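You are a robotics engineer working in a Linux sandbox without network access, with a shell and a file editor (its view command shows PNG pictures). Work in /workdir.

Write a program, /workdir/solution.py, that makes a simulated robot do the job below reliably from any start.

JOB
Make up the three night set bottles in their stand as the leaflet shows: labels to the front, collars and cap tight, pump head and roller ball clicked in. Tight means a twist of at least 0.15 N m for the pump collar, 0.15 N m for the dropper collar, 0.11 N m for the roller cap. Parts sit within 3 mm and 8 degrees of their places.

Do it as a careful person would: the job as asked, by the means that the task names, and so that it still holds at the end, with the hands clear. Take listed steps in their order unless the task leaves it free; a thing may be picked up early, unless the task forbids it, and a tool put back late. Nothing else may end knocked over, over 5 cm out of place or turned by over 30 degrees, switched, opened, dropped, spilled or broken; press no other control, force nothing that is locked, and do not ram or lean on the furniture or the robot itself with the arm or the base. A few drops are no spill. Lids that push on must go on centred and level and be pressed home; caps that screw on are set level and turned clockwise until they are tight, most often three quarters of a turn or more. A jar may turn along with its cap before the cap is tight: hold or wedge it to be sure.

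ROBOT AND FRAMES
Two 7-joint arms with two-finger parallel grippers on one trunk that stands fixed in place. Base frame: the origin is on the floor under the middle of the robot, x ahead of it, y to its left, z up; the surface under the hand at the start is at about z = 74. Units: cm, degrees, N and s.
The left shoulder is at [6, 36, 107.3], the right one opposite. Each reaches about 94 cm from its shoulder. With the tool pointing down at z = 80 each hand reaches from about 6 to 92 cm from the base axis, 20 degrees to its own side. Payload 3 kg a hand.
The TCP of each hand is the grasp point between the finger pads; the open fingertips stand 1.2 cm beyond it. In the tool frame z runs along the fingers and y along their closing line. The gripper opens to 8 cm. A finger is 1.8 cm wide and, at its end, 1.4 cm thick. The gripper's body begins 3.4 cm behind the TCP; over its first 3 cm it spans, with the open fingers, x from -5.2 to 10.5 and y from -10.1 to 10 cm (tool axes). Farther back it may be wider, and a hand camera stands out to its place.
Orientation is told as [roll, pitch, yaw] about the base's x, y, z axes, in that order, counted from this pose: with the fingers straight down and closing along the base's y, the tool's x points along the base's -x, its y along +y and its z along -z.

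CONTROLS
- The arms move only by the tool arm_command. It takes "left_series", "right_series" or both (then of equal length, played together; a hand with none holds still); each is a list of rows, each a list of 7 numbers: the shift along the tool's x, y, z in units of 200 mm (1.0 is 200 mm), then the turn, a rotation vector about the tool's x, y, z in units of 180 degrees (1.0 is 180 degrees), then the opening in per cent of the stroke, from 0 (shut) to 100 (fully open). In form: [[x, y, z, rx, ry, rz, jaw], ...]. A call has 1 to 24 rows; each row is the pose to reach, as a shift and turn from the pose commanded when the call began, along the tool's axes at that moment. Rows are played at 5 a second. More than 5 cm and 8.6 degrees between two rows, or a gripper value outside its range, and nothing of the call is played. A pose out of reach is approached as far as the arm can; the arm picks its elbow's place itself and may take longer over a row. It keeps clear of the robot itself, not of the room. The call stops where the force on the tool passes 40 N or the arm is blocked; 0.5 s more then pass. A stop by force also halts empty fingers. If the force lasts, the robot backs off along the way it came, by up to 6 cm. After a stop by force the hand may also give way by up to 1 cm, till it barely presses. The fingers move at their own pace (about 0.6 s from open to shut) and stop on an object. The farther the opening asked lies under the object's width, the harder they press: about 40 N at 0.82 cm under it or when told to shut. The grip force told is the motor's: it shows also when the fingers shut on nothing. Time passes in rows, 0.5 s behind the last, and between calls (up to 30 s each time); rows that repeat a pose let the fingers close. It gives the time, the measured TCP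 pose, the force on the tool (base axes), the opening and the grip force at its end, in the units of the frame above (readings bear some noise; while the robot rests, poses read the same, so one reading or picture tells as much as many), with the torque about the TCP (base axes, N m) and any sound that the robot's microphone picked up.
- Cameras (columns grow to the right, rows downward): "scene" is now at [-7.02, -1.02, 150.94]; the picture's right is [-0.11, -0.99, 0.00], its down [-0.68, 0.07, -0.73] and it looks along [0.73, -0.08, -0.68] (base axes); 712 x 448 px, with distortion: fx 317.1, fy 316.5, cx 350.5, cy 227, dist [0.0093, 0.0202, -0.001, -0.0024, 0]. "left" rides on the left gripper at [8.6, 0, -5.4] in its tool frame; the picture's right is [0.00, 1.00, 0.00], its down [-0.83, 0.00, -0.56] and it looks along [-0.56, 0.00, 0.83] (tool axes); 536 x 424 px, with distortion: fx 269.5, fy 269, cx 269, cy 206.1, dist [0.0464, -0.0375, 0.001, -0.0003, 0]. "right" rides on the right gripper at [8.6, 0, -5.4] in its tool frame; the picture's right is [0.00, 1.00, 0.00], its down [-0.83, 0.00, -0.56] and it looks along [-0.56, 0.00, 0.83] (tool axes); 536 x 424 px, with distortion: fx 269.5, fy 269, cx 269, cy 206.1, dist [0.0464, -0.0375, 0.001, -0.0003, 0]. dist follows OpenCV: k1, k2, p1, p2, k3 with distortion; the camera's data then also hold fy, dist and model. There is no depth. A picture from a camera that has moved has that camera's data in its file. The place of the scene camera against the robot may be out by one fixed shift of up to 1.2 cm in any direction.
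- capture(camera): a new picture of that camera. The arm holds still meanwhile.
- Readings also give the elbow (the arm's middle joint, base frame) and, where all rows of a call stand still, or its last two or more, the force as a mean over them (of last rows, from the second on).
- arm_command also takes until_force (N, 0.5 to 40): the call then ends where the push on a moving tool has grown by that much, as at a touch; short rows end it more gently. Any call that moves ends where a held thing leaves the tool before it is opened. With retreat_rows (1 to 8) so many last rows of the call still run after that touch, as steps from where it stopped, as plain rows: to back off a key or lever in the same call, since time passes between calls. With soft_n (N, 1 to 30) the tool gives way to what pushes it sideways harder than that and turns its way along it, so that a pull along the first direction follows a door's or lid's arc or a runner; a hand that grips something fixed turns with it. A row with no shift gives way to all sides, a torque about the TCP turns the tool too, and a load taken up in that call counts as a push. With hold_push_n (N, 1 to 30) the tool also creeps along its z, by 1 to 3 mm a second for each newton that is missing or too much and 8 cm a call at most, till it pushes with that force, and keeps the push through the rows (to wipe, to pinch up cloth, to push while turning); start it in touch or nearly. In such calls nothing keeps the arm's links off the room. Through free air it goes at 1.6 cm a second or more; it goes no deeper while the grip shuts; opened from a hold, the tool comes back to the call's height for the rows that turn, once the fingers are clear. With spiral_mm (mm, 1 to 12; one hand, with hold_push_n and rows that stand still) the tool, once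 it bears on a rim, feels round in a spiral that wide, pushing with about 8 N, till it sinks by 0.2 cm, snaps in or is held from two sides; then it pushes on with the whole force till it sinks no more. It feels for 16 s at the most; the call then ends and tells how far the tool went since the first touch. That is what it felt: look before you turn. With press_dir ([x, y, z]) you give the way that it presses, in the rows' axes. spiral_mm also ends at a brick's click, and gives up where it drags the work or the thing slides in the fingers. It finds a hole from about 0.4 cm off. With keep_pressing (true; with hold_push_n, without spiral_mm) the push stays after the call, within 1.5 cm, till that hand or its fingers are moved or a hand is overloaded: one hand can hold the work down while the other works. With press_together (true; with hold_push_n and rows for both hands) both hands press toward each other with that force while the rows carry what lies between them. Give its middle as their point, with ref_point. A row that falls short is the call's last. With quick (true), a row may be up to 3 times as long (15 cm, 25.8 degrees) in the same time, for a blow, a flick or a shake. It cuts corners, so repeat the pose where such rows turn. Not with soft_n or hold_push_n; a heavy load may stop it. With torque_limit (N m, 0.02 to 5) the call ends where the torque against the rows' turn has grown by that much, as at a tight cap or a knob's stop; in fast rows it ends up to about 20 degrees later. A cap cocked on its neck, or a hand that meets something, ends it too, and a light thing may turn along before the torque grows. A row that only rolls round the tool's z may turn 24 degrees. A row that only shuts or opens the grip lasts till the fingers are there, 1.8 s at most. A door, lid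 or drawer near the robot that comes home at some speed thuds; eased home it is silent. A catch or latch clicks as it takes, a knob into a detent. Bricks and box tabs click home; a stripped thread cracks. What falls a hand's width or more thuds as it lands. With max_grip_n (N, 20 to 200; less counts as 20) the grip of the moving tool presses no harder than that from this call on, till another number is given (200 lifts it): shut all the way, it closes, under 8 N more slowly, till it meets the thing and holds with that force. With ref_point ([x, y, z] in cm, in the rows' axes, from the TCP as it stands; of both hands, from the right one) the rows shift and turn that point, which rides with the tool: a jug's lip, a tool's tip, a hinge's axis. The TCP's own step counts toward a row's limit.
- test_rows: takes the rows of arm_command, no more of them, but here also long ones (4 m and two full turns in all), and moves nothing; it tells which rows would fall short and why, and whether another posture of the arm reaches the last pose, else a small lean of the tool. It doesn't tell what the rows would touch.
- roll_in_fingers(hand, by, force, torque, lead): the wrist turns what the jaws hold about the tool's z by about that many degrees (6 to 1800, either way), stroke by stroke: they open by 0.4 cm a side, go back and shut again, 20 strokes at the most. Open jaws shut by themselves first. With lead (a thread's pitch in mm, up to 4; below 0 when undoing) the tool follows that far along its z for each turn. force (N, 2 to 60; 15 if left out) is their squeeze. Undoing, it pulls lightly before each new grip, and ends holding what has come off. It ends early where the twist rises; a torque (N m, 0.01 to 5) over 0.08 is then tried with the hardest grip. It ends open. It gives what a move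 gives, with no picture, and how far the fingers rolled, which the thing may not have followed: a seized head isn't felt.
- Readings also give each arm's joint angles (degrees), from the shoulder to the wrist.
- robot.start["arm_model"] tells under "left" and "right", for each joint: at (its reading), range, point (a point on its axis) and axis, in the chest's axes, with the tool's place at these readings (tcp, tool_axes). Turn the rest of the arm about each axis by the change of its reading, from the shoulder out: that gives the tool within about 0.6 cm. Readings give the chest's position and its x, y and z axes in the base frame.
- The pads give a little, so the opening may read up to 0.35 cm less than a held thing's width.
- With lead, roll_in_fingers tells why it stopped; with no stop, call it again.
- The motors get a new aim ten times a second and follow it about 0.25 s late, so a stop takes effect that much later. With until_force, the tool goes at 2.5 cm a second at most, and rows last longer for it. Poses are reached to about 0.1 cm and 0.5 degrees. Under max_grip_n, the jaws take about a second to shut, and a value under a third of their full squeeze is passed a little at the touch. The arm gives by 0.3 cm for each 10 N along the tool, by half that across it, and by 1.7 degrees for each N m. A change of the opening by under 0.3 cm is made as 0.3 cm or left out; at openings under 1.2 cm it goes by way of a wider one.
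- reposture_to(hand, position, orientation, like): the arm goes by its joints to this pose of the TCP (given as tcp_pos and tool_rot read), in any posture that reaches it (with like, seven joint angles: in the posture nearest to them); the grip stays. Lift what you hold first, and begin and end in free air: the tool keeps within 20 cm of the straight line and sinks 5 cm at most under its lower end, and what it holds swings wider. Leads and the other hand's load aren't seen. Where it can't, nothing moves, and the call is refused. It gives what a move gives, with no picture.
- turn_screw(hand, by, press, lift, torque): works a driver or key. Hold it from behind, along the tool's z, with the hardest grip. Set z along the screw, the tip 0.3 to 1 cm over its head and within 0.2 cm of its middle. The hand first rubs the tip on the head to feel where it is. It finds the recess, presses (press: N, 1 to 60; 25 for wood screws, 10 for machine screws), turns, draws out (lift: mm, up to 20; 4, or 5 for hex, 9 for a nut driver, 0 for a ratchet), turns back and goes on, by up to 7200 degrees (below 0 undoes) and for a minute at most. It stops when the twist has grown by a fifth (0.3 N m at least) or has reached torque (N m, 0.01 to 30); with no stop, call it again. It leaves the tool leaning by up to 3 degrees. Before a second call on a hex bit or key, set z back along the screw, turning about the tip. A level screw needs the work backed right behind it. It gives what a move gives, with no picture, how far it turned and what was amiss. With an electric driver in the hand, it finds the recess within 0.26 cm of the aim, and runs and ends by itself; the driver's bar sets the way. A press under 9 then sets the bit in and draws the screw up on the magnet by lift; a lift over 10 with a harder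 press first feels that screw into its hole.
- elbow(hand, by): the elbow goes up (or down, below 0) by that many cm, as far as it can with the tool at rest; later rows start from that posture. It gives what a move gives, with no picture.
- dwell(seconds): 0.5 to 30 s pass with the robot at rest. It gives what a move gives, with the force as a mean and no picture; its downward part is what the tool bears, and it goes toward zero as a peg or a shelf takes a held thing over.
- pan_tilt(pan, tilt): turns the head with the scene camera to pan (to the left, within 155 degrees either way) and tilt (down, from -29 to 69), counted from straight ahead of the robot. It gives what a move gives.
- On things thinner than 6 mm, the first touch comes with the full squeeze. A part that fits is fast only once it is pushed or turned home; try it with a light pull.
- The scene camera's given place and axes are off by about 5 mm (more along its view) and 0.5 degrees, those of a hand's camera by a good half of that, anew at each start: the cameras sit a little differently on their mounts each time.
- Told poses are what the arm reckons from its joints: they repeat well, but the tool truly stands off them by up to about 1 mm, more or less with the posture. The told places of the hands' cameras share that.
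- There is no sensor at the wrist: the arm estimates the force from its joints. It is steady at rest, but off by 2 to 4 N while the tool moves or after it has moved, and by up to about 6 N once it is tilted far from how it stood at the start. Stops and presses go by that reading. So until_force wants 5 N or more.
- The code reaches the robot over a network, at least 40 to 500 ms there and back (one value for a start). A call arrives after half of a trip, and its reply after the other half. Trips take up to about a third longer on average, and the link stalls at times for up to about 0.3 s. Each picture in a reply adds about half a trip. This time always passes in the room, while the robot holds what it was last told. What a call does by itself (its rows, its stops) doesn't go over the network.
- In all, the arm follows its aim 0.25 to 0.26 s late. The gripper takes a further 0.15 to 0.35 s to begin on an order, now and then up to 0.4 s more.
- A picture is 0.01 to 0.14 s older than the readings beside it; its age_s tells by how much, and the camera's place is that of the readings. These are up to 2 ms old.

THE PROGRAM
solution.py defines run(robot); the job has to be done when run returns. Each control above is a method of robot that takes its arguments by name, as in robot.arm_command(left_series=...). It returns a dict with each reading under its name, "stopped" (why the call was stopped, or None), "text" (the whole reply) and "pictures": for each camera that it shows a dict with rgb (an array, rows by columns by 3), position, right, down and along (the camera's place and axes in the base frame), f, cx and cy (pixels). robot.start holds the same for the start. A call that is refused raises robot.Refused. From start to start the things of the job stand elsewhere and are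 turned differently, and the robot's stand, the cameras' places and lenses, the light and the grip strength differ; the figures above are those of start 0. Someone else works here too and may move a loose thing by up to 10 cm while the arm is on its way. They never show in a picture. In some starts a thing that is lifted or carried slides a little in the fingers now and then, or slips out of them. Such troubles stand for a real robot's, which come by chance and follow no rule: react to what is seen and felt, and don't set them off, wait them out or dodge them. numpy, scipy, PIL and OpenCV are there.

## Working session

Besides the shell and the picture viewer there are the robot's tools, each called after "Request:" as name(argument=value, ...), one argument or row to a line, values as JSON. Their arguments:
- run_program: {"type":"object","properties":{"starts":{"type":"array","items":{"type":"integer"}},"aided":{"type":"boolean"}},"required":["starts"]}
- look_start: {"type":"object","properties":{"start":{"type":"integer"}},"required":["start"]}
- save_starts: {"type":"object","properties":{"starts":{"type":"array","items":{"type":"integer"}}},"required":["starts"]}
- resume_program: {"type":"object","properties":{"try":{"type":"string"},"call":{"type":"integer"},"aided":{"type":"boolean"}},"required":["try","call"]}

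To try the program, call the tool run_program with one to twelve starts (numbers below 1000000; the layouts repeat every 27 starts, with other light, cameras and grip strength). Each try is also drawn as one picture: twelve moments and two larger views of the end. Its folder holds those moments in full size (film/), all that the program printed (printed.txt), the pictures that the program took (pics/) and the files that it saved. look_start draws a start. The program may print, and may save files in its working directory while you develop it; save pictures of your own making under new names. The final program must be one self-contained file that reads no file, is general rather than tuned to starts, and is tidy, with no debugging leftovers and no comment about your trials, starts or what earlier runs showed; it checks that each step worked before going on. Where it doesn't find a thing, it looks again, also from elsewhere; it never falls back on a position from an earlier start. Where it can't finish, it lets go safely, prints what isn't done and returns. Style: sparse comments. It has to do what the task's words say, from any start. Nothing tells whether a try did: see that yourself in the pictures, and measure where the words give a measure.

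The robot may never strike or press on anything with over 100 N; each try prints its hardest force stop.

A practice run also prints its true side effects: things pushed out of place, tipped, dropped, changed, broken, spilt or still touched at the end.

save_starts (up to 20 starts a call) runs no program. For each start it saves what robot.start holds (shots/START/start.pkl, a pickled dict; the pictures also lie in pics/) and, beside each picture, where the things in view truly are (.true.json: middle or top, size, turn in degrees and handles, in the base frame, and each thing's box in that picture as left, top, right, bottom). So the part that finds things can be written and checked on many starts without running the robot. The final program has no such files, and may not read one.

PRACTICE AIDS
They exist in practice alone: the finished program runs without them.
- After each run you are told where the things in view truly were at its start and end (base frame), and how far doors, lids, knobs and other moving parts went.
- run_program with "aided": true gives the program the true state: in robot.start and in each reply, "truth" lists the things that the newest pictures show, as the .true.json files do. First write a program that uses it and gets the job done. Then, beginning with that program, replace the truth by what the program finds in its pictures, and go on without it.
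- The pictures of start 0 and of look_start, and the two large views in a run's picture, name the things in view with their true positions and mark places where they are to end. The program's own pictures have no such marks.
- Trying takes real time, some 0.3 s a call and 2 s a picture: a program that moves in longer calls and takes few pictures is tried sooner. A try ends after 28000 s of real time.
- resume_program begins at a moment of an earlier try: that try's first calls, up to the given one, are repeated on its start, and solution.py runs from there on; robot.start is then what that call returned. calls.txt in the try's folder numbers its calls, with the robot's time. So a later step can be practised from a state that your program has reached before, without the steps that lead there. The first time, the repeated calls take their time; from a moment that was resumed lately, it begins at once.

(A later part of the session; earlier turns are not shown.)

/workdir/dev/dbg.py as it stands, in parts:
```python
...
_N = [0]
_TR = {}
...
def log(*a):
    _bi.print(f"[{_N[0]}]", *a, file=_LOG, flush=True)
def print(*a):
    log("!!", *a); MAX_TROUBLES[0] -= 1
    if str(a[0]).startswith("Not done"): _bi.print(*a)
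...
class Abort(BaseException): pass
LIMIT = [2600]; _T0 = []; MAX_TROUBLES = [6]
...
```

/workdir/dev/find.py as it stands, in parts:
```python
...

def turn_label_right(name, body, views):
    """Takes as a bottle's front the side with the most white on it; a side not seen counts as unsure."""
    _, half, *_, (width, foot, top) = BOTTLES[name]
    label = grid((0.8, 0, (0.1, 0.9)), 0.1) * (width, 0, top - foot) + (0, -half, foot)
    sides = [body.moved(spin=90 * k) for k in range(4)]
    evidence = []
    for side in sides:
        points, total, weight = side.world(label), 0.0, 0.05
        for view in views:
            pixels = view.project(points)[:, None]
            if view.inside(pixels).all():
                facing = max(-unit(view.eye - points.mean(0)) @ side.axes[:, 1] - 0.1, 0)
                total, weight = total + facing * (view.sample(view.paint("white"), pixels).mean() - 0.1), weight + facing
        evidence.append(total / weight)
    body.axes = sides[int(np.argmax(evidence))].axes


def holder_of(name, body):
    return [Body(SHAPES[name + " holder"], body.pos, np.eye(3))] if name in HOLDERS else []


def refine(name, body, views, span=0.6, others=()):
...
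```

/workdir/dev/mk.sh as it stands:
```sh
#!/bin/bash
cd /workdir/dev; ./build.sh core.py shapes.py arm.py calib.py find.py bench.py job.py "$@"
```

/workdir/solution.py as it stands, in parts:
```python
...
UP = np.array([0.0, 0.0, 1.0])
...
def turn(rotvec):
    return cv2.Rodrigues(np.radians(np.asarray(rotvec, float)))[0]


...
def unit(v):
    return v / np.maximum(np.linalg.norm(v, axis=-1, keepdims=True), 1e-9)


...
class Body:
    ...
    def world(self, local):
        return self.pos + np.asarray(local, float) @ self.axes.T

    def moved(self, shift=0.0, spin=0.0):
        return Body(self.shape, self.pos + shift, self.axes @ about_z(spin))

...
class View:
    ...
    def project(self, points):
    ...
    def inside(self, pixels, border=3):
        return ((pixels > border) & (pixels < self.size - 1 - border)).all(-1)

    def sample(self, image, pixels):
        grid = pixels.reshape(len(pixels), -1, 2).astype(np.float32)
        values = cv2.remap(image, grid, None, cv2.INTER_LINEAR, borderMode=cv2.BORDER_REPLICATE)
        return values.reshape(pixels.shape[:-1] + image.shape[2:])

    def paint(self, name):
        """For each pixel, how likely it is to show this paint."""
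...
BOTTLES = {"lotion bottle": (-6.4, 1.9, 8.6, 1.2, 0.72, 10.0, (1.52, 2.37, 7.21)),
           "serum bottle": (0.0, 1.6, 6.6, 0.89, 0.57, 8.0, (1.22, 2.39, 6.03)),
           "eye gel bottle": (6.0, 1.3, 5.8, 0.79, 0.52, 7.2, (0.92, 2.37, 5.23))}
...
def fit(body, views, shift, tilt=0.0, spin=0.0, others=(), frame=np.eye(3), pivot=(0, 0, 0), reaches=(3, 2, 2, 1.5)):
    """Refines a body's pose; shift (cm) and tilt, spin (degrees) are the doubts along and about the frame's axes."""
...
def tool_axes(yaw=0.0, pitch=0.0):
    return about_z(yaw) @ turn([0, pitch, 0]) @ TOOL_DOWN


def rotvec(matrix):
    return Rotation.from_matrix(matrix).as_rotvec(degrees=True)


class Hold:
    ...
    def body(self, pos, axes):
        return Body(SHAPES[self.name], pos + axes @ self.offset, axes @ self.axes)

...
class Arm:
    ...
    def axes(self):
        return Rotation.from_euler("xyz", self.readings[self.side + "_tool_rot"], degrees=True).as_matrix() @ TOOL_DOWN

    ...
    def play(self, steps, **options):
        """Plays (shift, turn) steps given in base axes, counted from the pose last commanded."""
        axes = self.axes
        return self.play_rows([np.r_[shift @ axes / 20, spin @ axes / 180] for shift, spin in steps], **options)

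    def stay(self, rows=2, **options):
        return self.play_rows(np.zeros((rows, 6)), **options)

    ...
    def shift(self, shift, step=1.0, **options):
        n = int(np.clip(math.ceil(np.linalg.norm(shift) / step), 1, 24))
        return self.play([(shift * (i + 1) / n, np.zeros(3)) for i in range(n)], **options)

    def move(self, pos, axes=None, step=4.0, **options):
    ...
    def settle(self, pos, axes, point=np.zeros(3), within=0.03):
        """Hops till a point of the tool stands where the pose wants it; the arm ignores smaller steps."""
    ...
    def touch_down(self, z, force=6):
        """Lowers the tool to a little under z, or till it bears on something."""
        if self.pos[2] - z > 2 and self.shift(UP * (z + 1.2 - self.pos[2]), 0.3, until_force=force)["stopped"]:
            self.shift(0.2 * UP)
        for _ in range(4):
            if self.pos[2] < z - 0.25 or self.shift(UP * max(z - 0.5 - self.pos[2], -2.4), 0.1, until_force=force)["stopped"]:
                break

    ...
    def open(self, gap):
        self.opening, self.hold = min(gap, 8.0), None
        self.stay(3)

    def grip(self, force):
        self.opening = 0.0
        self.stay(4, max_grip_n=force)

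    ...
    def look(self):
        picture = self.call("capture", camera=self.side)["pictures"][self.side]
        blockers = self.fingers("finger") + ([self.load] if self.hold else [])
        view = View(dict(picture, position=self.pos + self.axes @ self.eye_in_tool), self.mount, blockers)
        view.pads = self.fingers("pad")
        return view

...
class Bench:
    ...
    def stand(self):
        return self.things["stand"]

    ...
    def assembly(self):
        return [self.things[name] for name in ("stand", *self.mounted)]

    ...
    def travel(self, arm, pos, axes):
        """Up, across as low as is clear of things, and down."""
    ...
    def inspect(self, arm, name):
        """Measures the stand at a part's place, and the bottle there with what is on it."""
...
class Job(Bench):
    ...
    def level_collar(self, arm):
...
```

```bash
cd /workdir/dev; python3 - <<'E'
s=open('find.py').read()
a=s.index("def turn_label_right"); b=s.index("def holder_of")
s=s[:a]+'''def turn_label_right(name, body, views):
    """Takes as a bottle's front the side that shows most white and lines of print; a side not seen counts as unsure."""
    _, half, *_, (width, foot, top) = BOTTLES[name]
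    x, z = np.meshgrid(np.linspace(-0.55, 0.55, 15) * width, np.linspace(foot + 0.3, top - 0.2, 32))
    sides = [body.moved(spin=90 * k) for k in range(4)]
    evidence = []
    for side in sides:
        points, total, weight = side.world(np.dstack([x, np.full_like(x, -half), z])), 0.0, 0.05
        for view in views:
            pixels = view.project(points)
            if view.inside(pixels).all():
                facing = max(-unit(view.eye - points.mean((0, 1))) @ side.axes[:, 1] - 0.1, 0)
                lines = np.log(view.sample(view.tone, pixels).mean((1, 2)))
                lines -= np.polyval(np.polyfit(z[:, 0], lines, 3), z[:, 0])
                total += facing * (0.5 * view.sample(view.paint("white"), pixels).mean() + 30 * lines.std() - 0.15)
                weight += facing
        evidence.append(total / weight)
    body.axes = sides[int(np.argmax(evidence))].axes


'''+s[b:]
open('find.py','w').write(s)
E
cat > x9.py <<'E'

def start_thread(self, a):
    LIMIT[0] = 1900
    rng = np.random.default_rng(int(a.pos[0] * 1000))
    self.inspect(a, "pump collar")
    bottle = self.things["lotion bottle"]
    log("INSPECTED", *bottle.world((0, 0, 10)), self.stand.yaw)
    A = tool_axes(self.stand.yaw + 90); X, Y = self.stand.axes[:, 0], self.stand.axes[:, 1]
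    a.opening = 2.4
    P = bottle.world((0, 0, 12.95)); P[2] = a.level + 13.75
    self.travel(a, P + 3 * UP, A); a.move(P + .5 * UP, A, 1.5, until_force=10); a.settle(P, A, within=.05)
    def T(): return " ".join(f"{_TR[n]['centre'][2]} {_TR[n]['foot_top_z'][0]} {_TR[n]['foot_top_z'][1]} {_TR[n]['yaw']} {_TR[n]['tilt']}" for n in ("pump collar", "pump stem", "lotion bottle"))
    for k in range(200):
        v = a.look(); n0 = _N[0]
        b = bottle.moved(); sb = fit(b, [v], (.1, .03, .03), 0, 1, self.assembly[:1] + self.assembly[-2:], frame=self.stand.axes)
        c = self.things["pump collar"].moved(); sc = fit(c, [v], (.1, .05, .1), 2, 0, self.assembly[:-1], frame=self.stand.axes)
        bottle.pos += X * ((b.pos - bottle.pos) @ X)
        P[:2] = bottle.world((0, 0, 10))[:2]
        log("REST", k, n0, T(), "|", f"{sb:.2f} {sc:.2f}", (c.pos - b.world((0, 0, 8.75))) @ self.stand.axes, f"{c.tilt:.1f}")
        t = _TR["pump collar"]; caught = t["centre"][2] < 85.29
        if _TR["lotion bottle"]["tilt"] > 5: break
        if t["centre"][2] > 85.55 or t["tilt"] > 8:
            log("COCKED", k); a.shift(3 * UP); self.level_collar(a); a.opening = 2.4
            self.travel(a, P + 3 * UP, A); a.move(P + .5 * UP, A, 1.5, until_force=10); a.settle(P, A, within=.05); continue
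        touch = rng.random() < .25 and not caught
        dx = rng.uniform(-.09, .09); dy = rng.uniform(-.12, .12) * (rng.random() < .5); tilt = rng.uniform(-3, 3) * (rng.random() < .5); h = rng.uniform(2, 5)
        if touch: a.opening = 1.9; a.touch_down(87.3); a.shift(.3 * UP)
        a.settle(P, A, within=.04); a.grip(20); at, gap, R0 = a.pos, a.gap, a.axes
        a.shift(1.2 * UP, .6); a.look(); log("LIFT", k, _N[0], int(caught), T())
        if _TR["lotion bottle"]["centre"][2] > 79.95:
            a.shift(-1.15 * UP, .3); a.open(4.8); a.look(); log("HELD", k, T())
            Q = P - 1.75 * UP; a.move(Q + UP * .3, A, 1); a.settle(Q, A, within=.05); a.grip(20); a.shift(.5 * UP, .25)
            for j in range(20):
                a.play([(UP * .0, UP * 4)] * 2); a.look(); log("UNDO", a.yaw, a.twist, T())
                if _TR["lotion bottle"]["centre"][2] < 79.9: break
            a.shift(-.3 * UP, .15); a.open(4.8); a.move(P + UP * .5, A); a.opening = 2.4; a.settle(P, A, within=.05); continue
        R = turn(X * tilt); foot = at - 3.2 * UP
        top = foot + R @ (3.2 * UP) + X * ((P - at) @ X + dx) + Y * dy + h * UP
        a.move(top, R @ R0, 2); a.settle(top, R @ R0, within=.04)
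        f1 = a.pos + a.axes @ (R0.T @ (-3.2 * UP))
        log("DROP", k, int(touch), f"{h:.2f} {gap}", *np.round([(at - P) @ X, (at - P) @ Y, (f1 - P) @ X, (f1 - foot) @ Y, rotvec(a.axes @ R0.T) @ X, rotvec(a.axes @ A.T) @ Y, rotvec(a.axes @ A.T) @ X], 3))
        a.opening = 1.9; a.stay(1); a.opening = 2.4
        a.move(P + UP * .3, A, 2)
    raise Abort()
Job.start_thread = start_thread
E
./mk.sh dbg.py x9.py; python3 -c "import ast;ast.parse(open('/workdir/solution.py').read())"
```

```text
(no output)
```

Request:
run_program(
  starts=[0,2,3,5,7,9,11,14,16,19,21,24],
  aided=true,
)

```text
start 0: the program ran to its end; ended at 1901 s after 1522 calls; force stops 1, the hardest at 40 N; side effects: lotion engine is still touched; picture: runs/069_start0/film.png
truly, at the start (base frame, cm): bottle stand middle [73.5, -5.7, 75.4], turned -97.0 degrees; lotion bottle middle [76.3, 23.5, 79.4], turned -72.0 degrees; serum bottle middle [77.0, -25.6, 78.4], turned -111.0 degrees; eye gel bottle middle [76.9, 13.0, 78.0], turned -98.0 degrees; pump stem middle [76.4, 30.0, 79.8], turned -86.0 degrees; dropper pipette middle [77.2, -42.6, 79.2], turned -91.0 degrees; pump collar middle [69.1, 25.5, 75.3], turned -86.0 degrees; pump head middle [69.9, 16.4, 75.3], turned -16.0 degrees; dropper collar middle [70.0, -28.9, 75.3], turned -91.0 degrees; roller ball middle [70.2, -42.4, 75.7], turned -91.0 degrees; roller cap middle [73.8, -35.0, 76.0], turned -91.0 degrees; left serum tray middle [73.5, 20.3, 78.2], turned -86.0 degrees; right serum tray middle [73.9, -33.0, 77.3], turned -91.0 degrees
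truly, at the end (base frame, cm): bottle stand middle [66.2, -6.1, 75.4], turned -94.0 degrees; lotion bottle middle [66.8, 0.2, 79.8], turned -94.0 degrees; serum bottle middle [66.2, -6.1, 78.8], turned -94.0 degrees; eye gel bottle middle [65.8, -12.1, 78.4], turned -94.0 degrees; pump stem middle [66.8, 0.6, 86.9], turned 157.0 degrees; dropper pipette middle [77.2, -42.6, 79.2], turned -91.0 degrees; pump collar middle [66.8, 0.6, 89.1], turned -156.0 degrees; pump head middle [69.9, 16.4, 75.3], turned -16.0 degrees; dropper collar middle [70.0, -28.9, 75.3], turned -91.0 degrees; roller ball middle [70.2, -42.4, 75.7], turned -91.0 degrees; roller cap middle [73.8, -35.0, 76.0], turned -91.0 degrees; left serum tray middle [73.5, 20.3, 78.2], turned -86.0 degrees; right serum tray middle [73.9, -33.0, 77.3], turned -91.0 degrees; night set leaflet middle [103.9, -10.4, 87.3], turned -79.0 degrees
ABORTED

start 2: the program ran to its end; ended at 1901 s after 1735 calls; force stops 0; side effects: none; picture: runs/069_start2/film.png
truly, at the start (base frame, cm): bottle stand middle [77.3, 10.1, 75.4], turned -94.0 degrees; lotion bottle middle [81.0, 39.5, 79.4], turned -76.0 degrees; serum bottle middle [80.6, -11.7, 78.4], turned -108.0 degrees; eye gel bottle middle [81.0, 29.0, 78.0], turned -102.0 degrees; pump stem middle [81.5, 46.0, 79.8], turned -90.0 degrees; dropper pipette middle [81.6, -28.7, 79.2], turned -88.0 degrees; pump collar middle [74.0, 42.0, 75.3], turned -90.0 degrees; pump head middle [74.3, 32.8, 75.3], turned -20.0 degrees; dropper collar middle [73.7, -15.4, 75.3], turned -88.0 degrees; roller ball middle [74.6, -28.9, 75.7], turned -88.0 degrees; roller cap middle [77.9, -21.3, 76.0], turned -88.0 degrees; right serum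 tray middle [77.8, -19.3, 77.3], turned -88.0 degrees
truly, at the end (base frame, cm): bottle stand middle [68.6, 6.7, 75.4], turned -90.0 degrees; lotion bottle middle [68.5, 13.1, 79.8], turned -90.0 degrees; serum bottle middle [68.6, 6.7, 78.8], turned -90.0 degrees; eye gel bottle middle [68.6, 0.7, 78.4], turned -90.0 degrees; pump stem middle [68.5, 13.1, 83.0], turned -71.0 degrees; dropper pipette middle [81.6, -28.7, 79.2], turned -88.0 degrees; pump collar middle [68.3, 13.1, 85.3], turned 118.0 degrees; pump head middle [74.3, 32.8, 75.3], turned -20.0 degrees; dropper collar middle [73.7, -15.4, 75.3], turned -88.0 degrees; roller ball middle [74.6, -28.9, 75.7], turned -88.0 degrees; roller cap middle [77.9, -21.3, 76.0], turned -88.0 degrees; left serum tray middle [78.0, 36.5, 78.2], turned -90.0 degrees; night set leaflet middle [106.0, 14.7, 87.3], turned -86.0 degrees; right serum tray middle [77.8, -19.3, 77.3], turned -88.0 degrees
ABORTED

start 3: the program ran to its end; ended at 1901 s after 1923 calls; force stops 0; side effects: none; picture: runs/069_start3/film.png
truly, at the start (base frame, cm): bottle stand middle [72.9, 4.2, 75.4], turned -94.0 degrees; lotion bottle middle [76.0, 34.5, 79.4], turned -76.0 degrees; serum bottle middle [77.2, -14.7, 78.4], turned -104.0 degrees; eye gel bottle middle [76.0, 24.0, 78.0], turned -102.0 degrees; pump stem middle [76.5, 41.0, 79.8], turned -90.0 degrees; dropper pipette middle [79.5, -31.5, 79.2], turned -84.0 degrees; pump collar middle [69.0, 37.0, 75.3], turned -90.0 degrees; pump head middle [69.2, 27.8, 75.3], turned -20.0 degrees; dropper collar middle [70.6, -18.9, 75.3], turned -84.0 degrees; roller ball middle [72.6, -32.3, 75.7], turned -84.0 degrees; roller cap middle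 [75.2, -24.5, 76.0], turned -84.0 degrees; left serum tray middle [73.0, 31.5, 78.2], turned -90.0 degrees; right serum tray middle [75.0, -22.5, 77.3], turned -84.0 degrees
truly, at the end (base frame, cm): bottle stand middle [72.1, 3.7, 75.4], turned -90.0 degrees; lotion bottle middle [72.1, 10.1, 79.8], turned -90.0 degrees; serum bottle middle [72.1, 3.7, 78.8], turned -90.0 degrees; eye gel bottle middle [72.1, -2.3, 78.4], turned -90.0 degrees; pump stem middle [72.3, 10.1, 83.0], turned 42.0 degrees; dropper pipette middle [79.5, -31.5, 79.2], turned -84.0 degrees; pump collar middle [72.1, 10.1, 85.2], turned -2.0 degrees; pump head middle [69.2, 27.8, 75.3], turned -20.0 degrees; dropper collar middle [70.6, -18.9, 75.3], turned -84.0 degrees; roller ball middle [72.6, -32.3, 75.7], turned -84.0 degrees; roller cap middle [75.2, -24.5, 76.0], turned -84.0 degrees; left serum tray middle [73.0, 31.5, 78.2], turned -90.0 degrees; night set leaflet middle [105.0, 15.0, 87.3], turned -88.0 degrees; right serum tray middle [75.0, -22.5, 77.3], turned -84.0 degrees
ABORTED

start 5: the program ran to its end; ended at 1901 s after 1715 calls; force stops 0; side effects: lotion engine is still touched; picture: runs/069_start5/film.png
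truly, at the start (base frame, cm): bottle stand middle [73.5, 4.0, 75.4], turned -88.0 degrees; lotion bottle middle [77.5, 33.8, 79.4], turned -82.0 degrees; serum bottle middle [77.1, -13.9, 78.4], turned -108.0 degrees; eye gel bottle middle [76.4, 23.4, 78.0], turned -108.0 degrees; pump stem middle [78.6, 40.2, 79.8], turned -96.0 degrees; dropper pipette middle [78.2, -30.9, 79.2], turned -88.0 degrees; pump collar middle [70.8, 37.0, 75.3], turned -96.0 degrees; pump head middle [70.1, 27.8, 75.3], turned -26.0 degrees; dropper collar middle [70.2, -17.7, 75.3], turned -88.0 degrees; roller ball middle [71.2, -31.1, 75.7], turned -88.0 degrees; roller cap middle [74.4, -23.5, 76.0], turned -88.0 degrees; left serum tray middle [74.2, 31.1, 78.2], turned -96.0 degrees; right serum tray middle [74.3, -21.5, 77.3], turned -88.0 degrees
truly, at the end (base frame, cm): bottle stand middle [70.9, 3.7, 75.4], turned -83.0 degrees; lotion bottle middle [70.0, 10.1, 79.8], turned -83.0 degrees; serum bottle middle [70.9, 3.8, 78.8], turned -83.0 degrees; eye gel bottle middle [71.6, -2.2, 78.4], turned -83.0 degrees; pump stem middle [70.0, 10.1, 83.2], turned -87.0 degrees; dropper pipette middle [78.2, -30.9, 79.2], turned -88.0 degrees; pump collar middle [69.8, 10.1, 85.4], turned -42.0 degrees; pump head middle [70.1, 27.8, 75.3], turned -26.0 degrees; dropper collar middle [70.2, -17.7, 75.3], turned -88.0 degrees; roller ball middle [71.2, -31.1, 75.7], turned -88.0 degrees; roller cap middle [74.4, -23.5, 76.0], turned -88.0 degrees; left serum tray middle [74.2, 31.1, 78.2], turned -96.0 degrees; night set leaflet middle [102.9, 11.6, 87.3], turned -91.0 degrees; right serum tray middle [74.3, -21.5, 77.3], turned -88.0 degrees
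ABORTED

start 7: the program ran to its end; ended at 1900 s after 1417 calls; force stops 0; side effects: lotion collar is still touched; picture: runs/069_start7/film.png
truly, at the start (base frame, cm): bottle stand middle [80.0, -10.0, 75.4], turned -90.0 degrees; lotion bottle middle [82.1, 19.4, 79.4], turned -77.0 degrees; serum bottle middle [81.3, -30.2, 78.4], turned -100.0 degrees; eye gel bottle middle [81.9, 8.9, 78.0], turned -103.0 degrees; pump stem middle [82.7, 25.9, 79.8], turned -91.0 degrees; dropper pipette middle [84.8, -46.8, 79.2], turned -80.0 degrees; pump collar middle [75.1, 22.1, 75.3], turned -91.0 degrees; pump head middle [75.2, 12.9, 75.3], turned -21.0 degrees; dropper collar middle [75.0, -34.8, 75.3], turned -80.0 degrees; roller ball middle [77.9, -48.0, 75.7], turned -80.0 degrees; roller cap middle [80.0, -40.0, 76.0], turned -80.0 degrees; left serum tray middle [79.0, 16.5, 78.2], turned -91.0 degrees; right serum tray middle [79.7, -38.1, 77.3], turned -80.0 degrees
truly, at the end (base frame, cm): bottle stand middle [64.8, -6.1, 75.4], turned -87.0 degrees; lotion bottle middle [64.4, 0.0, 80.2], turned -86.0 degrees; serum bottle middle [64.8, -6.1, 78.8], turned -86.0 degrees; eye gel bottle middle [65.2, -12.1, 78.4], turned -86.0 degrees; pump stem middle [64.4, -0.2, 83.4], turned 22.0 degrees; dropper pipette middle [84.8, -46.8, 79.2], turned -80.0 degrees; pump collar middle [64.3, -0.4, 85.6], turned 14.0 degrees; pump head middle [75.2, 12.9, 75.3], turned -21.0 degrees; dropper collar middle [75.0, -34.8, 75.3], turned -80.0 degrees; roller ball middle [77.9, -48.0, 75.7], turned -80.0 degrees; roller cap middle [80.0, -40.0, 76.0], turned -80.0 degrees; left serum tray middle [79.0, 16.5, 78.2], turned -91.0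 degrees; right serum tray middle [79.7, -38.1, 77.3], turned -80.0 degrees; night set leaflet middle [109.3, -1.5, 87.3], turned -87.0 degrees
ABORTED

start 9: the program ran to its end; ended at 1901 s after 1582 calls; force stops 0; side effects: lotion collar is still touched; picture: runs/069_start9/film.png
truly, at the start (base frame, cm): bottle stand middle [74.7, -5.7, 75.4], turned -92.0 degrees; lotion bottle middle [81.0, 24.5, 79.4], turned -76.0 degrees; serum bottle middle [81.5, -26.2, 78.4], turned -113.0 degrees; eye gel bottle middle [81.0, 14.0, 78.0], turned -102.0 degrees; pump stem middle [81.5, 31.0, 79.8], turned -90.0 degrees; dropper pipette middle [81.2, -43.2, 79.2], turned -93.0 degrees; pump collar middle [74.0, 27.0, 75.3], turned -90.0 degrees; pump head middle [74.3, 17.8, 75.3], turned -20.0 degrees; dropper collar middle [74.4, -29.4, 75.3], turned -93.0 degrees; roller ball middle [74.2, -42.9, 75.7], turned -93.0 degrees; roller cap middle [78.1, -35.6, 76.0], turned -93.0 degrees; left serum tray middle [78.0, 21.5, 78.2], turned -90.0 degrees; right serum tray middle [78.2, -33.6, 77.3], turned -93.0 degrees
truly, at the end (base frame, cm): bottle stand middle [67.5, -4.2, 75.4], turned -88.0 degrees; lotion bottle middle [66.9, 1.6, 80.5], turned -88.0 degrees; serum bottle middle [67.5, -4.2, 78.8], turned -88.0 degrees; eye gel bottle middle [67.7, -10.2, 78.4], turned -88.0 degrees; pump stem middle [66.8, 1.1, 83.6], turned 43.0 degrees; dropper pipette middle [81.2, -43.2, 79.2], turned -93.0 degrees; pump collar middle [66.5, 0.8, 85.8], turned 13.0 degrees; pump head middle [74.3, 17.8, 75.3], turned -20.0 degrees; dropper collar middle [74.4, -29.4, 75.3], turned -93.0 degrees; roller ball middle [74.2, -42.9,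 75.7], turned -93.0 degrees; roller cap middle [78.1, -35.6, 76.0], turned -93.0 degrees; left serum tray middle [78.0, 21.5, 78.2], turned -90.0 degrees; night set leaflet middle [108.4, 0.4, 87.3], turned -87.0 degrees; right serum tray middle [78.2, -33.6, 77.3], turned -93.0 degrees
ABORTED

start 11: the program ran to its end; ended at 1901 s after 1361 calls; force stops 0; side effects: lotion engine is still touched; picture: runs/069_start11/film.png
truly, at the start (base frame, cm): bottle stand middle [78.2, 4.2, 75.4], turned -86.0 degrees; lotion bottle middle [81.0, 34.5, 79.4], turned -76.0 degrees; serum bottle middle [80.8, -14.3, 78.4], turned -109.0 degrees; eye gel bottle middle [81.0, 24.0, 78.0], turned -102.0 degrees; pump stem middle [81.5, 41.0, 79.8], turned -90.0 degrees; dropper pipette middle [81.5, -31.3, 79.2], turned -89.0 degrees; pump collar middle [74.0, 37.0, 75.3], turned -90.0 degrees; pump head middle [74.2, 27.8, 75.3], turned -20.0 degrees; dropper collar middle [73.9, -17.9, 75.3], turned -89.0 degrees; roller ball middle [74.5, -31.4, 75.7], turned -89.0 degrees; roller cap middle [77.9, -23.8, 76.0], turned -89.0 degrees; right serum tray middle [77.9, -21.8, 77.3], turned -89.0 degrees; left serum tray middle [78.0, 31.5, 78.2], turned -90.0 degrees
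truly, at the end (base frame, cm): bottle stand middle [71.2, 4.1, 75.4], turned -86.0 degrees; lotion bottle middle [70.8, 10.5, 79.8], turned -86.0 degrees; serum bottle middle [71.3, 4.1, 78.8], turned -86.0 degrees; eye gel bottle middle [71.7, -1.9, 78.4], turned -86.0 degrees; pump stem middle [70.9, 10.5, 87.6], turned 45.0 degrees; dropper pipette middle [81.5, -31.3, 79.2], turned -89.0 degrees; pump collar middle [70.7, 10.5, 89.8], turned -92.0 degrees; pump head middle [74.2, 27.8, 75.3], turned -20.0 degrees; dropper collar middle [73.9, -17.9, 75.3], turned -89.0 degrees; roller ball middle [74.5, -31.4, 75.7], turned -89.0 degrees; roller cap middle [77.9, -23.8, 76.0], turned -89.0 degrees; left serum tray middle [78.0, 31.5, 78.2], turned -90.0 degrees; right serum tray middle [77.9, -21.8, 77.3], turned -89.0 degrees; night set leaflet middle [108.6, 15.3, 87.3], turned -102.0 degrees
ABORTED

start 14: the program ran to its end; ended at 1901 s after 1448 calls; force stops 0; side effects: lotion engine is still touched; picture: runs/069_start14/film.png
truly, at the start (base frame, cm): bottle stand middle [72.0, -9.2, 75.4], turned -91.0 degrees; lotion bottle middle [76.0, 19.5, 79.4], turned -76.0 degrees; serum bottle middle [79.0, -29.2, 78.4], turned -116.0 degrees; eye gel bottle middle [76.0, 9.0, 78.0], turned -102.0 degrees; pump stem middle [76.5, 26.0, 79.8], turned -90.0 degrees; dropper pipette middle [77.8, -46.2, 79.2], turned -96.0 degrees; pump collar middle [69.0, 22.0, 75.3], turned -90.0 degrees; pump head middle [69.2, 12.8, 75.3], turned -20.0 degrees; dropper collar middle [71.7, -32.0, 75.3], turned -96.0 degrees; roller ball middle [70.8, -45.5, 75.7], turned -96.0 degrees; roller cap middle [75.1, -38.4, 76.0], turned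 -96.0 degrees; left serum tray middle [73.0, 16.5, 78.2], turned -90.0 degrees; right serum tray middle [75.3, -36.4, 77.3], turned -96.0 degrees
truly, at the end (base frame, cm): bottle stand middle [64.1, -8.2, 75.4], turned -91.0 degrees; lotion bottle middle [64.2, -1.9, 79.8], turned -91.0 degrees; serum bottle middle [64.0, -8.3, 78.8], turned -91.0 degrees; eye gel bottle middle [64.0, -14.3, 78.4], turned -91.0 degrees; pump stem middle [64.3, -1.9, 84.3], turned 107.0 degrees; dropper pipette middle [77.8, -46.2, 79.2], turned -96.0 degrees; pump collar middle [64.1, -1.9, 86.6], turned 172.0 degrees; pump head middle [69.3, 12.8, 75.3], turned -20.0 degrees; dropper collar middle [71.7, -32.0, 75.3], turned -96.0 degrees; roller ball middle [70.8, -45.5, 75.7], turned -96.0 degrees; roller cap middle [75.1, -38.4, 76.0], turned -96.0 degrees; left serum tray middle [73.0, 16.5, 78.2], turned -90.0 degrees; night set leaflet middle [102.5, -2.0, 87.3], turned -89.0 degrees; right serum tray middle [75.3, -36.4, 77.3], turned -96.0 degrees
ABORTED

start 16: the program ran to its end; ended at 1901 s after 1547 calls; force stops 0; side effects: lotion engine is still touched; picture: runs/069_start16/film.png
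truly, at the start (base frame, cm): bottle stand middle [72.2, 0.3, 75.4], turned -88.0 degrees; lotion bottle middle [76.0, 29.5, 79.4], turned -76.0 degrees; serum bottle middle [76.1, -20.0, 78.4], turned -103.0 degrees; eye gel bottle middle [76.0, 19.0, 78.0], turned -102.0 degrees; pump stem middle [76.5, 36.0, 79.8], turned -90.0 degrees; dropper pipette middle [78.7, -36.9, 79.2], turned -83.0 degrees; pump collar middle [69.0, 32.0, 75.3], turned -90.0 degrees; pump head middle [69.3, 22.8, 75.3], turned -20.0 degrees; dropper collar middle [69.6, -24.4, 75.3], turned -83.0 degrees; roller ball middle [71.8, -37.7, 75.7], turned -83.0 degrees; roller cap middle [74.3, -29.8, 76.0], turned -83.0 degrees; left serum tray middle [73.0, 26.5, 78.2], turned -90.0 degrees
truly, at the end (base frame, cm): bottle stand middle [70.2, 1.3, 75.4], turned -88.0 degrees; lotion bottle middle [70.0, 7.7, 79.8], turned -88.0 degrees; serum bottle middle [70.2, 1.2, 78.8], turned -88.0 degrees; eye gel bottle middle [70.4, -4.7, 78.4], turned -87.0 degrees; pump stem middle [70.2, 7.7, 86.0], turned 65.0 degrees; dropper pipette middle [78.7, -36.9, 79.2], turned -83.0 degrees; pump collar middle [70.1, 7.7, 88.3], turned -31.0 degrees; pump head middle [69.3, 22.8, 75.3], turned -20.0 degrees; dropper collar middle [69.6, -24.4, 75.3], turned -83.0 degrees; roller ball middle [71.8, -37.7, 75.7], turned -83.0 degrees; roller cap middle [74.3, -29.8, 76.0], turned -83.0 degrees; left serum tray middle [73.0, 26.5, 78.2], turned -90.0 degrees; night set leaflet middle [103.1, -2.4, 87.3], turned -89.0 degrees; right serum tray middle [74.1, -27.9, 77.3], turned -83.0 degrees
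ABORTED

start 19: the program ran to its end; ended at 1900 s after 1866 calls; force stops 0; side effects: none; picture: runs/069_start19/film.png
truly, at the start (base frame, cm): bottle stand middle [75.0, 0.0, 75.4], turned -90.0 degrees; lotion bottle middle [77.5, 28.5, 79.4], turned -79.0 degrees; serum bottle middle [76.4, -19.4, 78.4], turned -113.0 degrees; eye gel bottle middle [76.9, 18.0, 78.0], turned -105.0 degrees; pump stem middle [78.3, 34.9, 79.8], turned -93.0 degrees; dropper pipette middle [75.9, -36.4, 79.2], turned -93.0 degrees; pump collar middle [70.6, 31.3, 75.3], turned -93.0 degrees; pump head middle [70.3, 22.1, 75.3], turned -23.0 degrees; dropper collar middle [69.2, -22.5, 75.3], turned -93.0 degrees; roller ball middle [68.9, -36.0, 75.7], turned -93.0 degrees; roller cap middle [72.9, -28.7, 76.0], turned -93.0 degrees; left serum tray middle [74.3, 25.6, 78.2], turned -93.0 degrees; right serum tray middle [73.0, -26.7, 77.3], turned -93.0 degrees
truly, at the end (base frame, cm): bottle stand middle [69.4, -0.4, 75.4], turned -85.0 degrees; lotion bottle middle [68.9, 6.0, 79.8], turned -85.0 degrees; serum bottle middle [69.4, -0.4, 78.8], turned -85.0 degrees; eye gel bottle middle [69.9, -6.4, 78.4], turned -85.0 degrees; pump stem middle [69.0, 6.0, 83.0], turned 92.0 degrees; dropper pipette middle [75.9, -36.4, 79.2], turned -93.0 degrees; pump collar middle [68.9, 6.0, 85.2], turned -124.0 degrees; pump head middle [70.3, 22.1, 75.3], turned -23.0 degrees; dropper collar middle [69.2, -22.5, 75.3], turned -93.0 degrees; roller ball middle [68.9, -36.0, 75.7], turned -93.0 degrees; roller cap middle [72.9, -28.7, 76.0], turned -93.0 degrees; left serum tray middle [74.3, 25.6, 78.2], turned -93.0 degrees; night set leaflet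 middle [105.8, 2.1, 87.3], turned -74.0 degrees; right serum tray middle [73.0, -26.7, 77.3], turned -93.0 degrees
ABORTED

start 21: the program ran to its end; ended at 1902 s after 1694 calls; force stops 0; side effects: none; picture: runs/069_start21/film.png
truly, at the start (base frame, cm): bottle stand middle [81.9, -8.4, 75.4], turned 160.0 degrees; lotion bottle middle [83.4, 22.8, 79.4], turned -84.0 degrees; serum bottle middle [80.7, -25.1, 78.4], turned -100.0 degrees; eye gel bottle middle [81.9, 12.4, 78.0], turned -110.0 degrees; pump stem middle [84.7, 29.2, 79.8], turned -98.0 degrees; dropper pipette middle [84.2, -41.7, 79.2], turned -80.0 degrees; pump collar middle [76.8, 26.2, 75.3], turned -98.0 degrees; pump head middle [75.7, 17.1, 75.3], turned -28.0 degrees; dropper collar middle [74.4, -29.7, 75.3], turned -80.0 degrees; roller ball middle [77.3, -42.9, 75.7], turned -80.0 degrees; roller cap middle [79.4, -34.9, 76.0], turned -80.0 degrees; right serum tray middle [79.1, -33.0, 77.3], turned -80.0 degrees
truly, at the end (base frame, cm): bottle stand middle [66.8, -4.4, 75.4], turned -88.0 degrees; lotion bottle middle [66.6, 2.0, 79.8], turned -88.0 degrees; serum bottle middle [66.8, -4.4, 78.8], turned -88.0 degrees; eye gel bottle middle [67.0, -10.5, 78.4], turned -88.0 degrees; pump stem middle [66.7, 2.0, 83.0], turned -91.0 degrees; dropper pipette middle [84.2, -41.7, 79.2], turned -80.0 degrees; pump collar middle [66.6, 2.0, 85.2], turned -113.0 degrees; pump head middle [75.8, 17.0, 75.3], turned -27.0 degrees; dropper collar middle [74.4, -29.7, 75.3], turned -80.0 degrees; roller ball middle [77.3, -42.9, 75.7], turned -80.0 degrees; roller cap middle [79.4, -34.9, 76.0], turned -80.0 degrees; left serum tray middle [80.0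, 20.2, 78.2], turned -97.0 degrees; right serum tray middle [79.1, -33.0, 77.3], turned -80.0 degrees; night set leaflet middle [109.8, 1.1, 87.3], turned -80.0 degrees
ABORTED

start 24: the program ran to its end; ended at 1901 s after 1562 calls; force stops 0; side effects: lotion engine on the floor; picture: runs/069_start24/film.png
truly, at the start (base frame, cm): bottle stand middle [70.4, 10.4, 75.4], turned -91.0 degrees; lotion bottle middle [76.0, 39.5, 79.4], turned -76.0 degrees; serum bottle middle [77.2, -11.6, 78.4], turned -109.0 degrees; eye gel bottle middle [76.0, 29.0, 78.0], turned -102.0 degrees; pump stem middle [76.5, 46.0, 79.8], turned -90.0 degrees; dropper pipette middle [77.9, -28.6, 79.2], turned -89.0 degrees; pump collar middle [69.0, 42.0, 75.3], turned -90.0 degrees; pump head middle [69.3, 32.8, 75.3], turned -20.0 degrees; dropper collar middle [70.2, -15.2, 75.3], turned -89.0 degrees; roller ball middle [70.9, -28.7, 75.7], turned -89.0 degrees; roller cap middle [74.3, -21.1, 76.0], turned -89.0 degrees; right serum tray middle [74.3, -19.1, 77.3], turned -89.0 degrees
truly, at the end (base frame, cm): bottle stand middle [67.8, 8.2, 75.4], turned -87.0 degrees; lotion bottle middle [67.5, 14.5, 79.8], turned -87.0 degrees; serum bottle middle [67.8, 8.2, 78.8], turned -87.0 degrees; eye gel bottle middle [68.2, 2.2, 78.4], turned -87.0 degrees; pump stem middle [28.0, -3.2, 0.8], turned -22.0 degrees; dropper pipette middle [77.9, -28.6, 79.2], turned -89.0 degrees; pump collar middle [57.8, 16.5, 74.9], turned -157.0 degrees; pump head middle [69.3, 32.8, 75.3], turned -20.0 degrees; dropper collar middle [70.2, -15.2, 75.3], turned -89.0 degrees; roller ball middle [70.9, -28.7, 75.7], turned -89.0 degrees; roller cap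 middle [74.3, -21.1, 76.0], turned -89.0 degrees; left serum tray middle [73.0, 36.5, 78.2], turned -90.0 degrees; right serum tray middle [74.3, -19.1, 77.3], turned -89.0 degrees; night set leaflet middle [105.6, 10.3, 87.3], turned -80.0 degrees
ABORTED
```

```bash
cd /workdir; for r in runs/069_start*; do echo "$r drops $(grep -ac '] DROP' $r/log.txt) held $(grep -ac '] HELD' $r/log.txt) cocked $(grep -ac '] COCKED' $r/log.txt) undo $(grep -ac '] UNDO' $r/log.txt) liftcaught $(grep -a '] LIFT' $r/log.txt | awk '$5==1' | wc -l)"; grep -a '!!' $r/log.txt | head -4; done; grep -av "^\[[0-9]*\]   " runs/069_start3/log.txt | grep -a "REST\|DROP\|LIFT\|HELD\|UNDO" | head -40 | cut -c1-200
```

```text
runs/069_start0 drops 113 held 2 cocked 0 undo 40 liftcaught 3
runs/069_start11 drops 111 held 0 cocked 0 undo 0 liftcaught 17
runs/069_start14 drops 121 held 0 cocked 0 undo 0 liftcaught 21
runs/069_start16 drops 123 held 1 cocked 0 undo 20 liftcaught 15
runs/069_start19 drops 121 held 7 cocked 0 undo 140 liftcaught 74
runs/069_start2 drops 106 held 8 cocked 0 undo 160 liftcaught 55
runs/069_start21 drops 34 held 20 cocked 0 undo 381 liftcaught 23
runs/069_start24 drops 53 held 8 cocked 16 undo 160 liftcaught 12
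[1259] !! the left arm was stopped: stopped in row 6 (left hand): the force on the tool changed by as much as was asked; the commanded pose now lies on the row's line, as far along as the tool got
runs/069_start3 drops 110 held 10 cocked 0 undo 200 liftcaught 68
runs/069_start5 drops 121 held 4 cocked 0 undo 80 liftcaught 10
runs/069_start7 drops 78 held 7 cocked 0 undo 131 liftcaught 16
runs/069_start9 drops 92 held 7 cocked 0 undo 140 liftcaught 18
[196] REST 0 196 85.4 84.4 86.4 -79.0 2 83.1 77.9 88.4 -96.0 2 79.8 74.8 84.8 -94.0 0 | 0.77 0.59 [-0.04 -0.08  1.  ] 0.7
[202] LIFT 0 202 0 86.6 85.6 87.6 -79.0 2 84.3 79.1 89.6 -96.0 2 79.8 74.8 84.8 -94.0 0
[205] DROP 0 1 3.80 1.08 0.021 0.053 -0.055 -0.124 2.2 0.203 2.1
[208] REST 1 208 85.4 84.4 86.3 -77.0 2 83.1 77.9 88.4 -93.0 2 79.8 74.8 84.8 -94.0 0 | 0.80 0.58 [-0.04 -0.06  0.98] 0.7
[213] LIFT 1 213 0 86.6 85.6 87.6 -77.0 2 84.3 79.1 89.6 -93.0 2 79.8 74.8 84.8 -94.0 0
[215] DROP 1 0 4.39 1.08 -0.017 0.038 0.052 0.051 0.799 0.001 0.7
[218] REST 2 218 85.4 84.4 86.3 -78.0 2 83.1 77.9 88.4 -94.0 2 79.8 74.8 84.8 -94.0 0 | 0.81 0.51 [-0.07 -0.08  1.06] 1.3
[223] LIFT 2 223 0 86.6 85.7 87.6 -78.0 1 84.3 79.1 89.6 -94.0 1 79.8 74.8 84.8 -94.0 0
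[224] DROP 2 0 2.29 1.08 -0.015 -0.03 0.064 0.016 0.0 -0.2 -0.1
[227] REST 3 227 85.4 84.5 86.3 -77.0 1 83.1 77.9 88.3 -94.0 1 79.8 74.8 84.8 -94.0 0 | 0.81 0.60 [-0.05 -0.07  1.02] 0.4
[231] LIFT 3 231 0 86.6 85.6 87.5 -77.0 2 84.3 79.1 89.5 -93.0 2 79.8 74.8 84.8 -94.0 0
[232] DROP 3 0 4.18 1.08 0.026 0.013 0.031 0.136 0.999 0.098 0.8
[235] REST 4 235 85.4 84.4 86.3 -77.0 2 83.1 77.9 88.4 -95.0 2 79.8 74.8 84.8 -94.0 0 | 0.77 0.62 [-0.02 -0.07  1.  ] 1.2
[242] LIFT 4 242 0 86.6 85.6 87.5 -77.0 1 84.3 79.1 89.5 -95.0 1 79.8 74.8 84.8 -94.0 0
[245] DROP 4 0 3.16 1.08 -0.02 0.018 -0.035 -0.01 -2.5 -0.006 -2.6
[248] REST 5 248 85.4 84.4 86.3 -78.0 2 83.1 77.9 88.4 -95.0 2 79.8 74.8 84.8 -94.0 0 | 0.80 0.58 [-0.03 -0.05  1.04] 0.8
[256] LIFT 5 256 0 86.5 85.6 87.5 -78.0 2 84.3 79.0 89.5 -95.0 2 79.8 74.8 84.8 -94.0 0
[257] DROP 5 1 3.84 1.08 0.037 0.013 0.037 0.002 0.201 0.1 0.1
[260] REST 6 260 85.4 84.4 86.3 -80.0 2 83.1 77.9 88.4 -97.0 2 79.8 74.8 84.8 -94.0 0 | 0.79 0.64 [-0.04 -0.08  0.99] 1.0
[266] LIFT 6 266 0 86.5 85.6 87.5 -81.0 2 84.2 79.0 89.5 -97.0 2 79.8 74.8 84.8 -94.0 0
[268] DROP 6 1 4.25 1.08 0.009 -0.016 -0.088 0.042 -2.0 0.096 -1.9
[271] REST 7 271 85.4 84.4 86.3 -88.0 2 83.1 77.9 88.4 -94.0 2 79.8 74.8 84.8 -94.0 0 | 0.79 0.59 [-0.09 -0.06  1.  ] 1.0
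[275] LIFT 7 275 0 86.6 85.6 87.6 -86.0 2 84.3 79.1 89.6 -90.0 2 79.8 74.8 84.8 -94.0 0
[277] DROP 7 0 3.88 1.11 0.031 0.022 -0.076 0.04 0.5 -0.0 0.3
[280] REST 8 280 85.4 84.4 86.3 -87.0 2 83.1 77.9 88.4 -89.0 2 79.8 74.8 84.8 -94.0 0 | 0.80 0.50 [-0.02 -0.08  1.  ] 1.1
[290] LIFT 8 290 0 86.6 85.6 87.5 -86.0 2 84.3 79.1 89.5 -89.0 2 79.8 74.8 84.8 -94.0 0
[295] DROP 8 1 2.49 1.05 -0.048 0.032 0.114 0.006 1.5 -0.201 1.5
[298] REST 9 298 85.4 84.4 86.4 -92.0 2 83.1 77.9 88.4 -94.0 2 79.8 74.8 84.8 -94.0 0 | 0.74 0.58 [-0.03 -0.07  0.99] 0.7
[306] LIFT 9 306 0 86.6 85.6 87.6 -92.0 2 84.3 79.1 89.6 -93.0 2 79.8 74.8 84.8 -94.0 0
[307] DROP 9 1 4.08 1.08 0.022 -0.012 0.074 -0.105 -0.5 0.0 -0.3
[310] REST 10 310 85.4 84.4 86.4 -97.0 2 83.1 77.9 88.4 -93.0 2 79.8 74.8 84.8 -95.0 0 | 0.79 0.57 [ 0.01 -0.07  1.  ] 1.2
[316] LIFT 10 316 0 86.6 85.6 87.6 -97.0 2 84.3 79.1 89.6 -93.0 2 79.8 74.8 84.8 -95.0 0
[318] DROP 10 0 2.25 1.08 -0.014 -0.014 0.074 -0.001 -1.4 0.202 -1.2
[321] REST 11 321 85.4 84.4 86.4 -99.0 2 83.1 77.9 88.4 -96.0 2 79.8 74.8 84.8 -95.0 0 | 0.75 0.60 [-0.03 -0.06  1.01] 1.5
[325] LIFT 11 325 0 86.6 85.7 87.6 -99.0 2 84.4 79.1 89.6 -95.0 2 79.8 74.8 84.8 -95.0 0
[328] DROP 11 0 4.62 1.08 0.017 0.028 0.024 0.015 -0.299 0.3 -0.199
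[331] REST 12 331 85.2 84.3 86.1 -99.0 0 82.9 77.7 88.2 -95.0 1 79.8 74.8 84.8 -95.0 0 | 0.78 0.53 [-0.02 -0.1   0.96] 1.4
[335] LIFT 12 335 1 86.6 85.6 87.5 -108.0 1 84.3 79.1 89.5 -95.0 1 79.8 74.8 84.8 -95.0 0
[336] DROP 12 0 3.77 1.08 -0.03 0.005 0.039 0.01 -0.1 -0.099 0.3
[339] REST 13 339 85.4 84.4 86.4 -108.0 2 83.1 77.9 88.4 -97.0 2 79.8 74.8 84.8 -94.0 0 | 0.77 0.64 [-0.04 -0.06  1.01] 1.1
```

```bash
cd /workdir/dev; cat > a1.py <<'E'
import glob,re,numpy as np
np.set_printoptions(suppress=True,linewidth=200,precision=3)
rows=[]
for r in sorted(glob.glob('/workdir/runs/069_start*')):
    s=int(r.split('start')[1]); ev=[]
    for l in open(r+'/log.txt',errors='ignore'):
        w=l.replace('[',' ').replace(']',' ').replace('|',' ').split()
        if len(w)>1 and w[1] in('REST','LIFT','DROP','HELD','COCKED'): ev.append((w[1],[float(x) for x in w[2:]]))
    seq=''
    for i,(k,v) in enumerate(ev):
        if k=='DROP' and i+2<len(ev) and ev[i+1][0]=='REST':
            z=ev[i+1][1][2]; held=i+3<len(ev) and ev[i+3][0]=='HELD'
            prev=[e for e in ev[:i] if e[0]=='REST'][-1][1]
            rows.append([s,*v,z,held,prev[2],ev[i+1][1][1]])
            seq+='H' if held else 'c' if z<85.29 else '3' if z<85.35 else '.' if z<85.55 else 'X'
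    print(s,seq)
R=np.array(rows); np.save('r069.npy',R)
E
python3 a1.py; grep -av "^\[[0-9]*\]   " ../runs/069_start3/log.txt | grep -a "REST\|DROP\|LIFT\|HELD\|UNDO" | grep -a -B3 -A28 -m1 HELD | cut -c1-170
```

```text
0 ..H.............................................................................................................
11 .c.......c.........cc......c...c..........c....c...c...c......c.......c.c........c........................ccc.
14 ....c...............cc...c.c.............c.cc......c...c......c.cc..c.......c..c...c.......c...........c...........c..c.
16 ..c...c.cc.c....................................cc.c....................c.....c....H.............c.cc.....................
19 ......................c...........c............cc..c.c.....Hcccccccccccccccccccccccccccccccccccccccccccccccccccccccccccc
2 ......c.cc...............ccccccc................c.....ccc.c..c.....c.H......Hcccccccccccccccccccccccccccc
21 .....c...........c..c............H
24 ..................c......c........c...H.............X
3 ...........c..c.c.c...c.......c........ccc......c.........c....HcccccccccccccccHcccccccccccccccccccccccccccccc
5 .......cc......................cc........c....H.........................................................................
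7 c..c...cc...........c......c......c.........c...c............................H
9 ..c...........c.cc...c............................c........................ccc........c...cH
[848] DROP 63 0 4.37 1.08 0.003 -0.039 -0.026 -0.01 -0.3 -0.2 -0.3
[851] REST 64 851 85.2 84.3 86.1 8.0 0 82.9 77.7 88.2 38.0 1 79.8 74.8 84.8 -95.0 0 | 0.79 0.29 [-0.05 -0.03  1.08] 0.7
[857] LIFT 64 857 1 86.4 85.5 87.3 6.0 0 84.1 78.9 89.3 37.0 0 80.9 75.9 85.9 -96.0 0
[860] HELD 64 85.2 84.3 86.1 5.0 0 83.0 77.7 88.2 36.0 1 79.8 74.8 84.8 -96.0 0
[868] UNDO -0.5999999999999943 -0.3 85.7 84.7 86.6 8.0 1 83.4 78.2 88.6 39.0 1 80.2 75.2 85.2 -93.0 0
[870] UNDO 3.09999999999998 -0.24 85.7 84.8 86.6 8.0 0 83.4 78.2 88.6 39.0 1 80.2 75.2 85.2 -93.0 0
[872] UNDO 7.099999999999994 -0.1 85.7 84.8 86.6 8.0 0 83.4 78.2 88.6 39.0 1 80.2 75.2 85.2 -93.0 0
[874] UNDO 11.59982546698619 -0.26 85.7 84.8 86.6 8.0 1 83.4 78.2 88.6 39.0 1 80.2 75.2 85.2 -93.0 0
[876] UNDO 15.299650932909046 -0.16 85.7 84.7 86.6 8.0 1 83.4 78.2 88.6 39.0 1 80.2 75.2 85.2 -93.0 0
[878] UNDO 19.799301857311434 0.04 85.7 84.7 86.6 8.0 1 83.4 78.2 88.6 38.0 1 80.2 75.2 85.2 -93.0 1
[880] UNDO 23.19999999999999 -0.25 85.7 84.7 86.6 8.0 1 83.4 78.2 88.6 39.0 1 80.2 75.2 85.2 -93.0 1
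[882] UNDO 27.09999999999998 -0.36 85.7 84.7 86.6 9.0 1 83.4 78.2 88.6 39.0 1 80.2 75.2 85.2 -92.0 1
[884] UNDO 31.099650934504055 -0.39 85.7 84.7 86.6 9.0 1 83.4 78.2 88.6 39.0 1 80.2 75.2 85.2 -92.0 1
[886] UNDO 35.29999999999998 -0.46 85.6 84.7 86.6 8.0 1 83.4 78.2 88.6 39.0 1 80.2 75.2 85.2 -93.0 1
[888] UNDO 39.10000000000002 -0.32 85.6 84.7 86.6 8.0 1 83.4 78.2 88.6 39.0 1 80.2 75.2 85.2 -93.0 1
[890] UNDO 43.39982546698619 -0.29 85.6 84.7 86.6 8.0 1 83.4 78.2 88.6 39.0 1 80.2 75.2 85.2 -93.0 1
[892] UNDO 47.49965093290908 -0.35 85.6 84.7 86.6 8.0 1 83.4 78.2 88.6 39.0 1 80.2 75.2 85.2 -93.0 1
[894] UNDO 51.699825466986184 -0.31 85.6 84.7 86.6 8.0 1 83.4 78.2 88.6 38.0 1 80.2 75.2 85.2 -93.0 1
[896] UNDO 54.89999999999999 -0.54 85.6 84.7 86.6 9.0 1 83.4 78.2 88.6 39.0 1 80.2 75.2 85.2 -92.0 1
[898] UNDO 59.200349067090926 -0.47 85.6 84.7 86.6 9.0 1 83.4 78.2 88.6 39.0 1 80.2 75.2 85.2 -92.0 1
[900] UNDO 63.10000000000002 -0.36 85.6 84.7 86.6 9.0 1 83.4 78.2 88.6 39.0 1 80.2 75.2 85.2 -92.0 1
[902] UNDO 67.29930185731143 -0.47 85.6 84.7 86.6 9.0 1 83.4 78.2 88.6 39.0 1 80.2 75.2 85.2 -93.0 1
[904] UNDO 71.3994763967053 -0.14 85.6 84.7 86.6 9.0 0 83.4 78.2 88.6 39.0 0 80.2 75.2 85.2 -93.0 1
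[906] UNDO 75.49895279500564 -0.21 85.6 84.7 86.6 8.0 0 83.4 78.2 88.6 39.0 0 80.2 75.2 85.2 -93.0 1
[911] REST 65 911 85.2 84.3 86.1 8.0 0 83.0 77.7 88.2 39.0 1 79.8 74.8 84.8 -93.0 0 | 0.78 0.25 [-0.09 -0.05  1.04] 1.0
[917] LIFT 65 917 1 86.4 85.5 87.3 7.0 0 84.1 78.9 89.3 38.0 0 80.9 75.9 85.9 -94.0 0
[920] HELD 65 85.2 84.3 86.1 6.0 0 83.0 77.7 88.2 38.0 1 79.8 74.8 84.8 -95.0 0
[927] UNDO -1.0996509329090571 -0.51 85.7 84.8 86.6 8.0 1 83.5 78.2 88.7 39.0 1 80.3 75.2 85.3 -92.0 0
[929] UNDO 3.101047204994373 -0.23 85.7 84.8 86.6 8.0 0 83.5 78.2 88.7 39.0 1 80.2 75.2 85.3 -92.0 0
[931] UNDO 7.200698133118536 -0.2 85.7 84.8 86.6 8.0 1 83.5 78.2 88.7 39.0 1 80.3 75.2 85.3 -92.0 0
[933] UNDO 11.298603716749753 -0.13 85.7 84.8 86.6 8.0 1 83.4 78.2 88.7 39.0 1 80.2 75.2 85.3 -92.0 1
[935] UNDO 15.499127313664047 -0.03 85.7 84.8 86.6 8.0 1 83.4 78.2 88.7 39.0 1 80.2 75.2 85.3 -92.0 1
```

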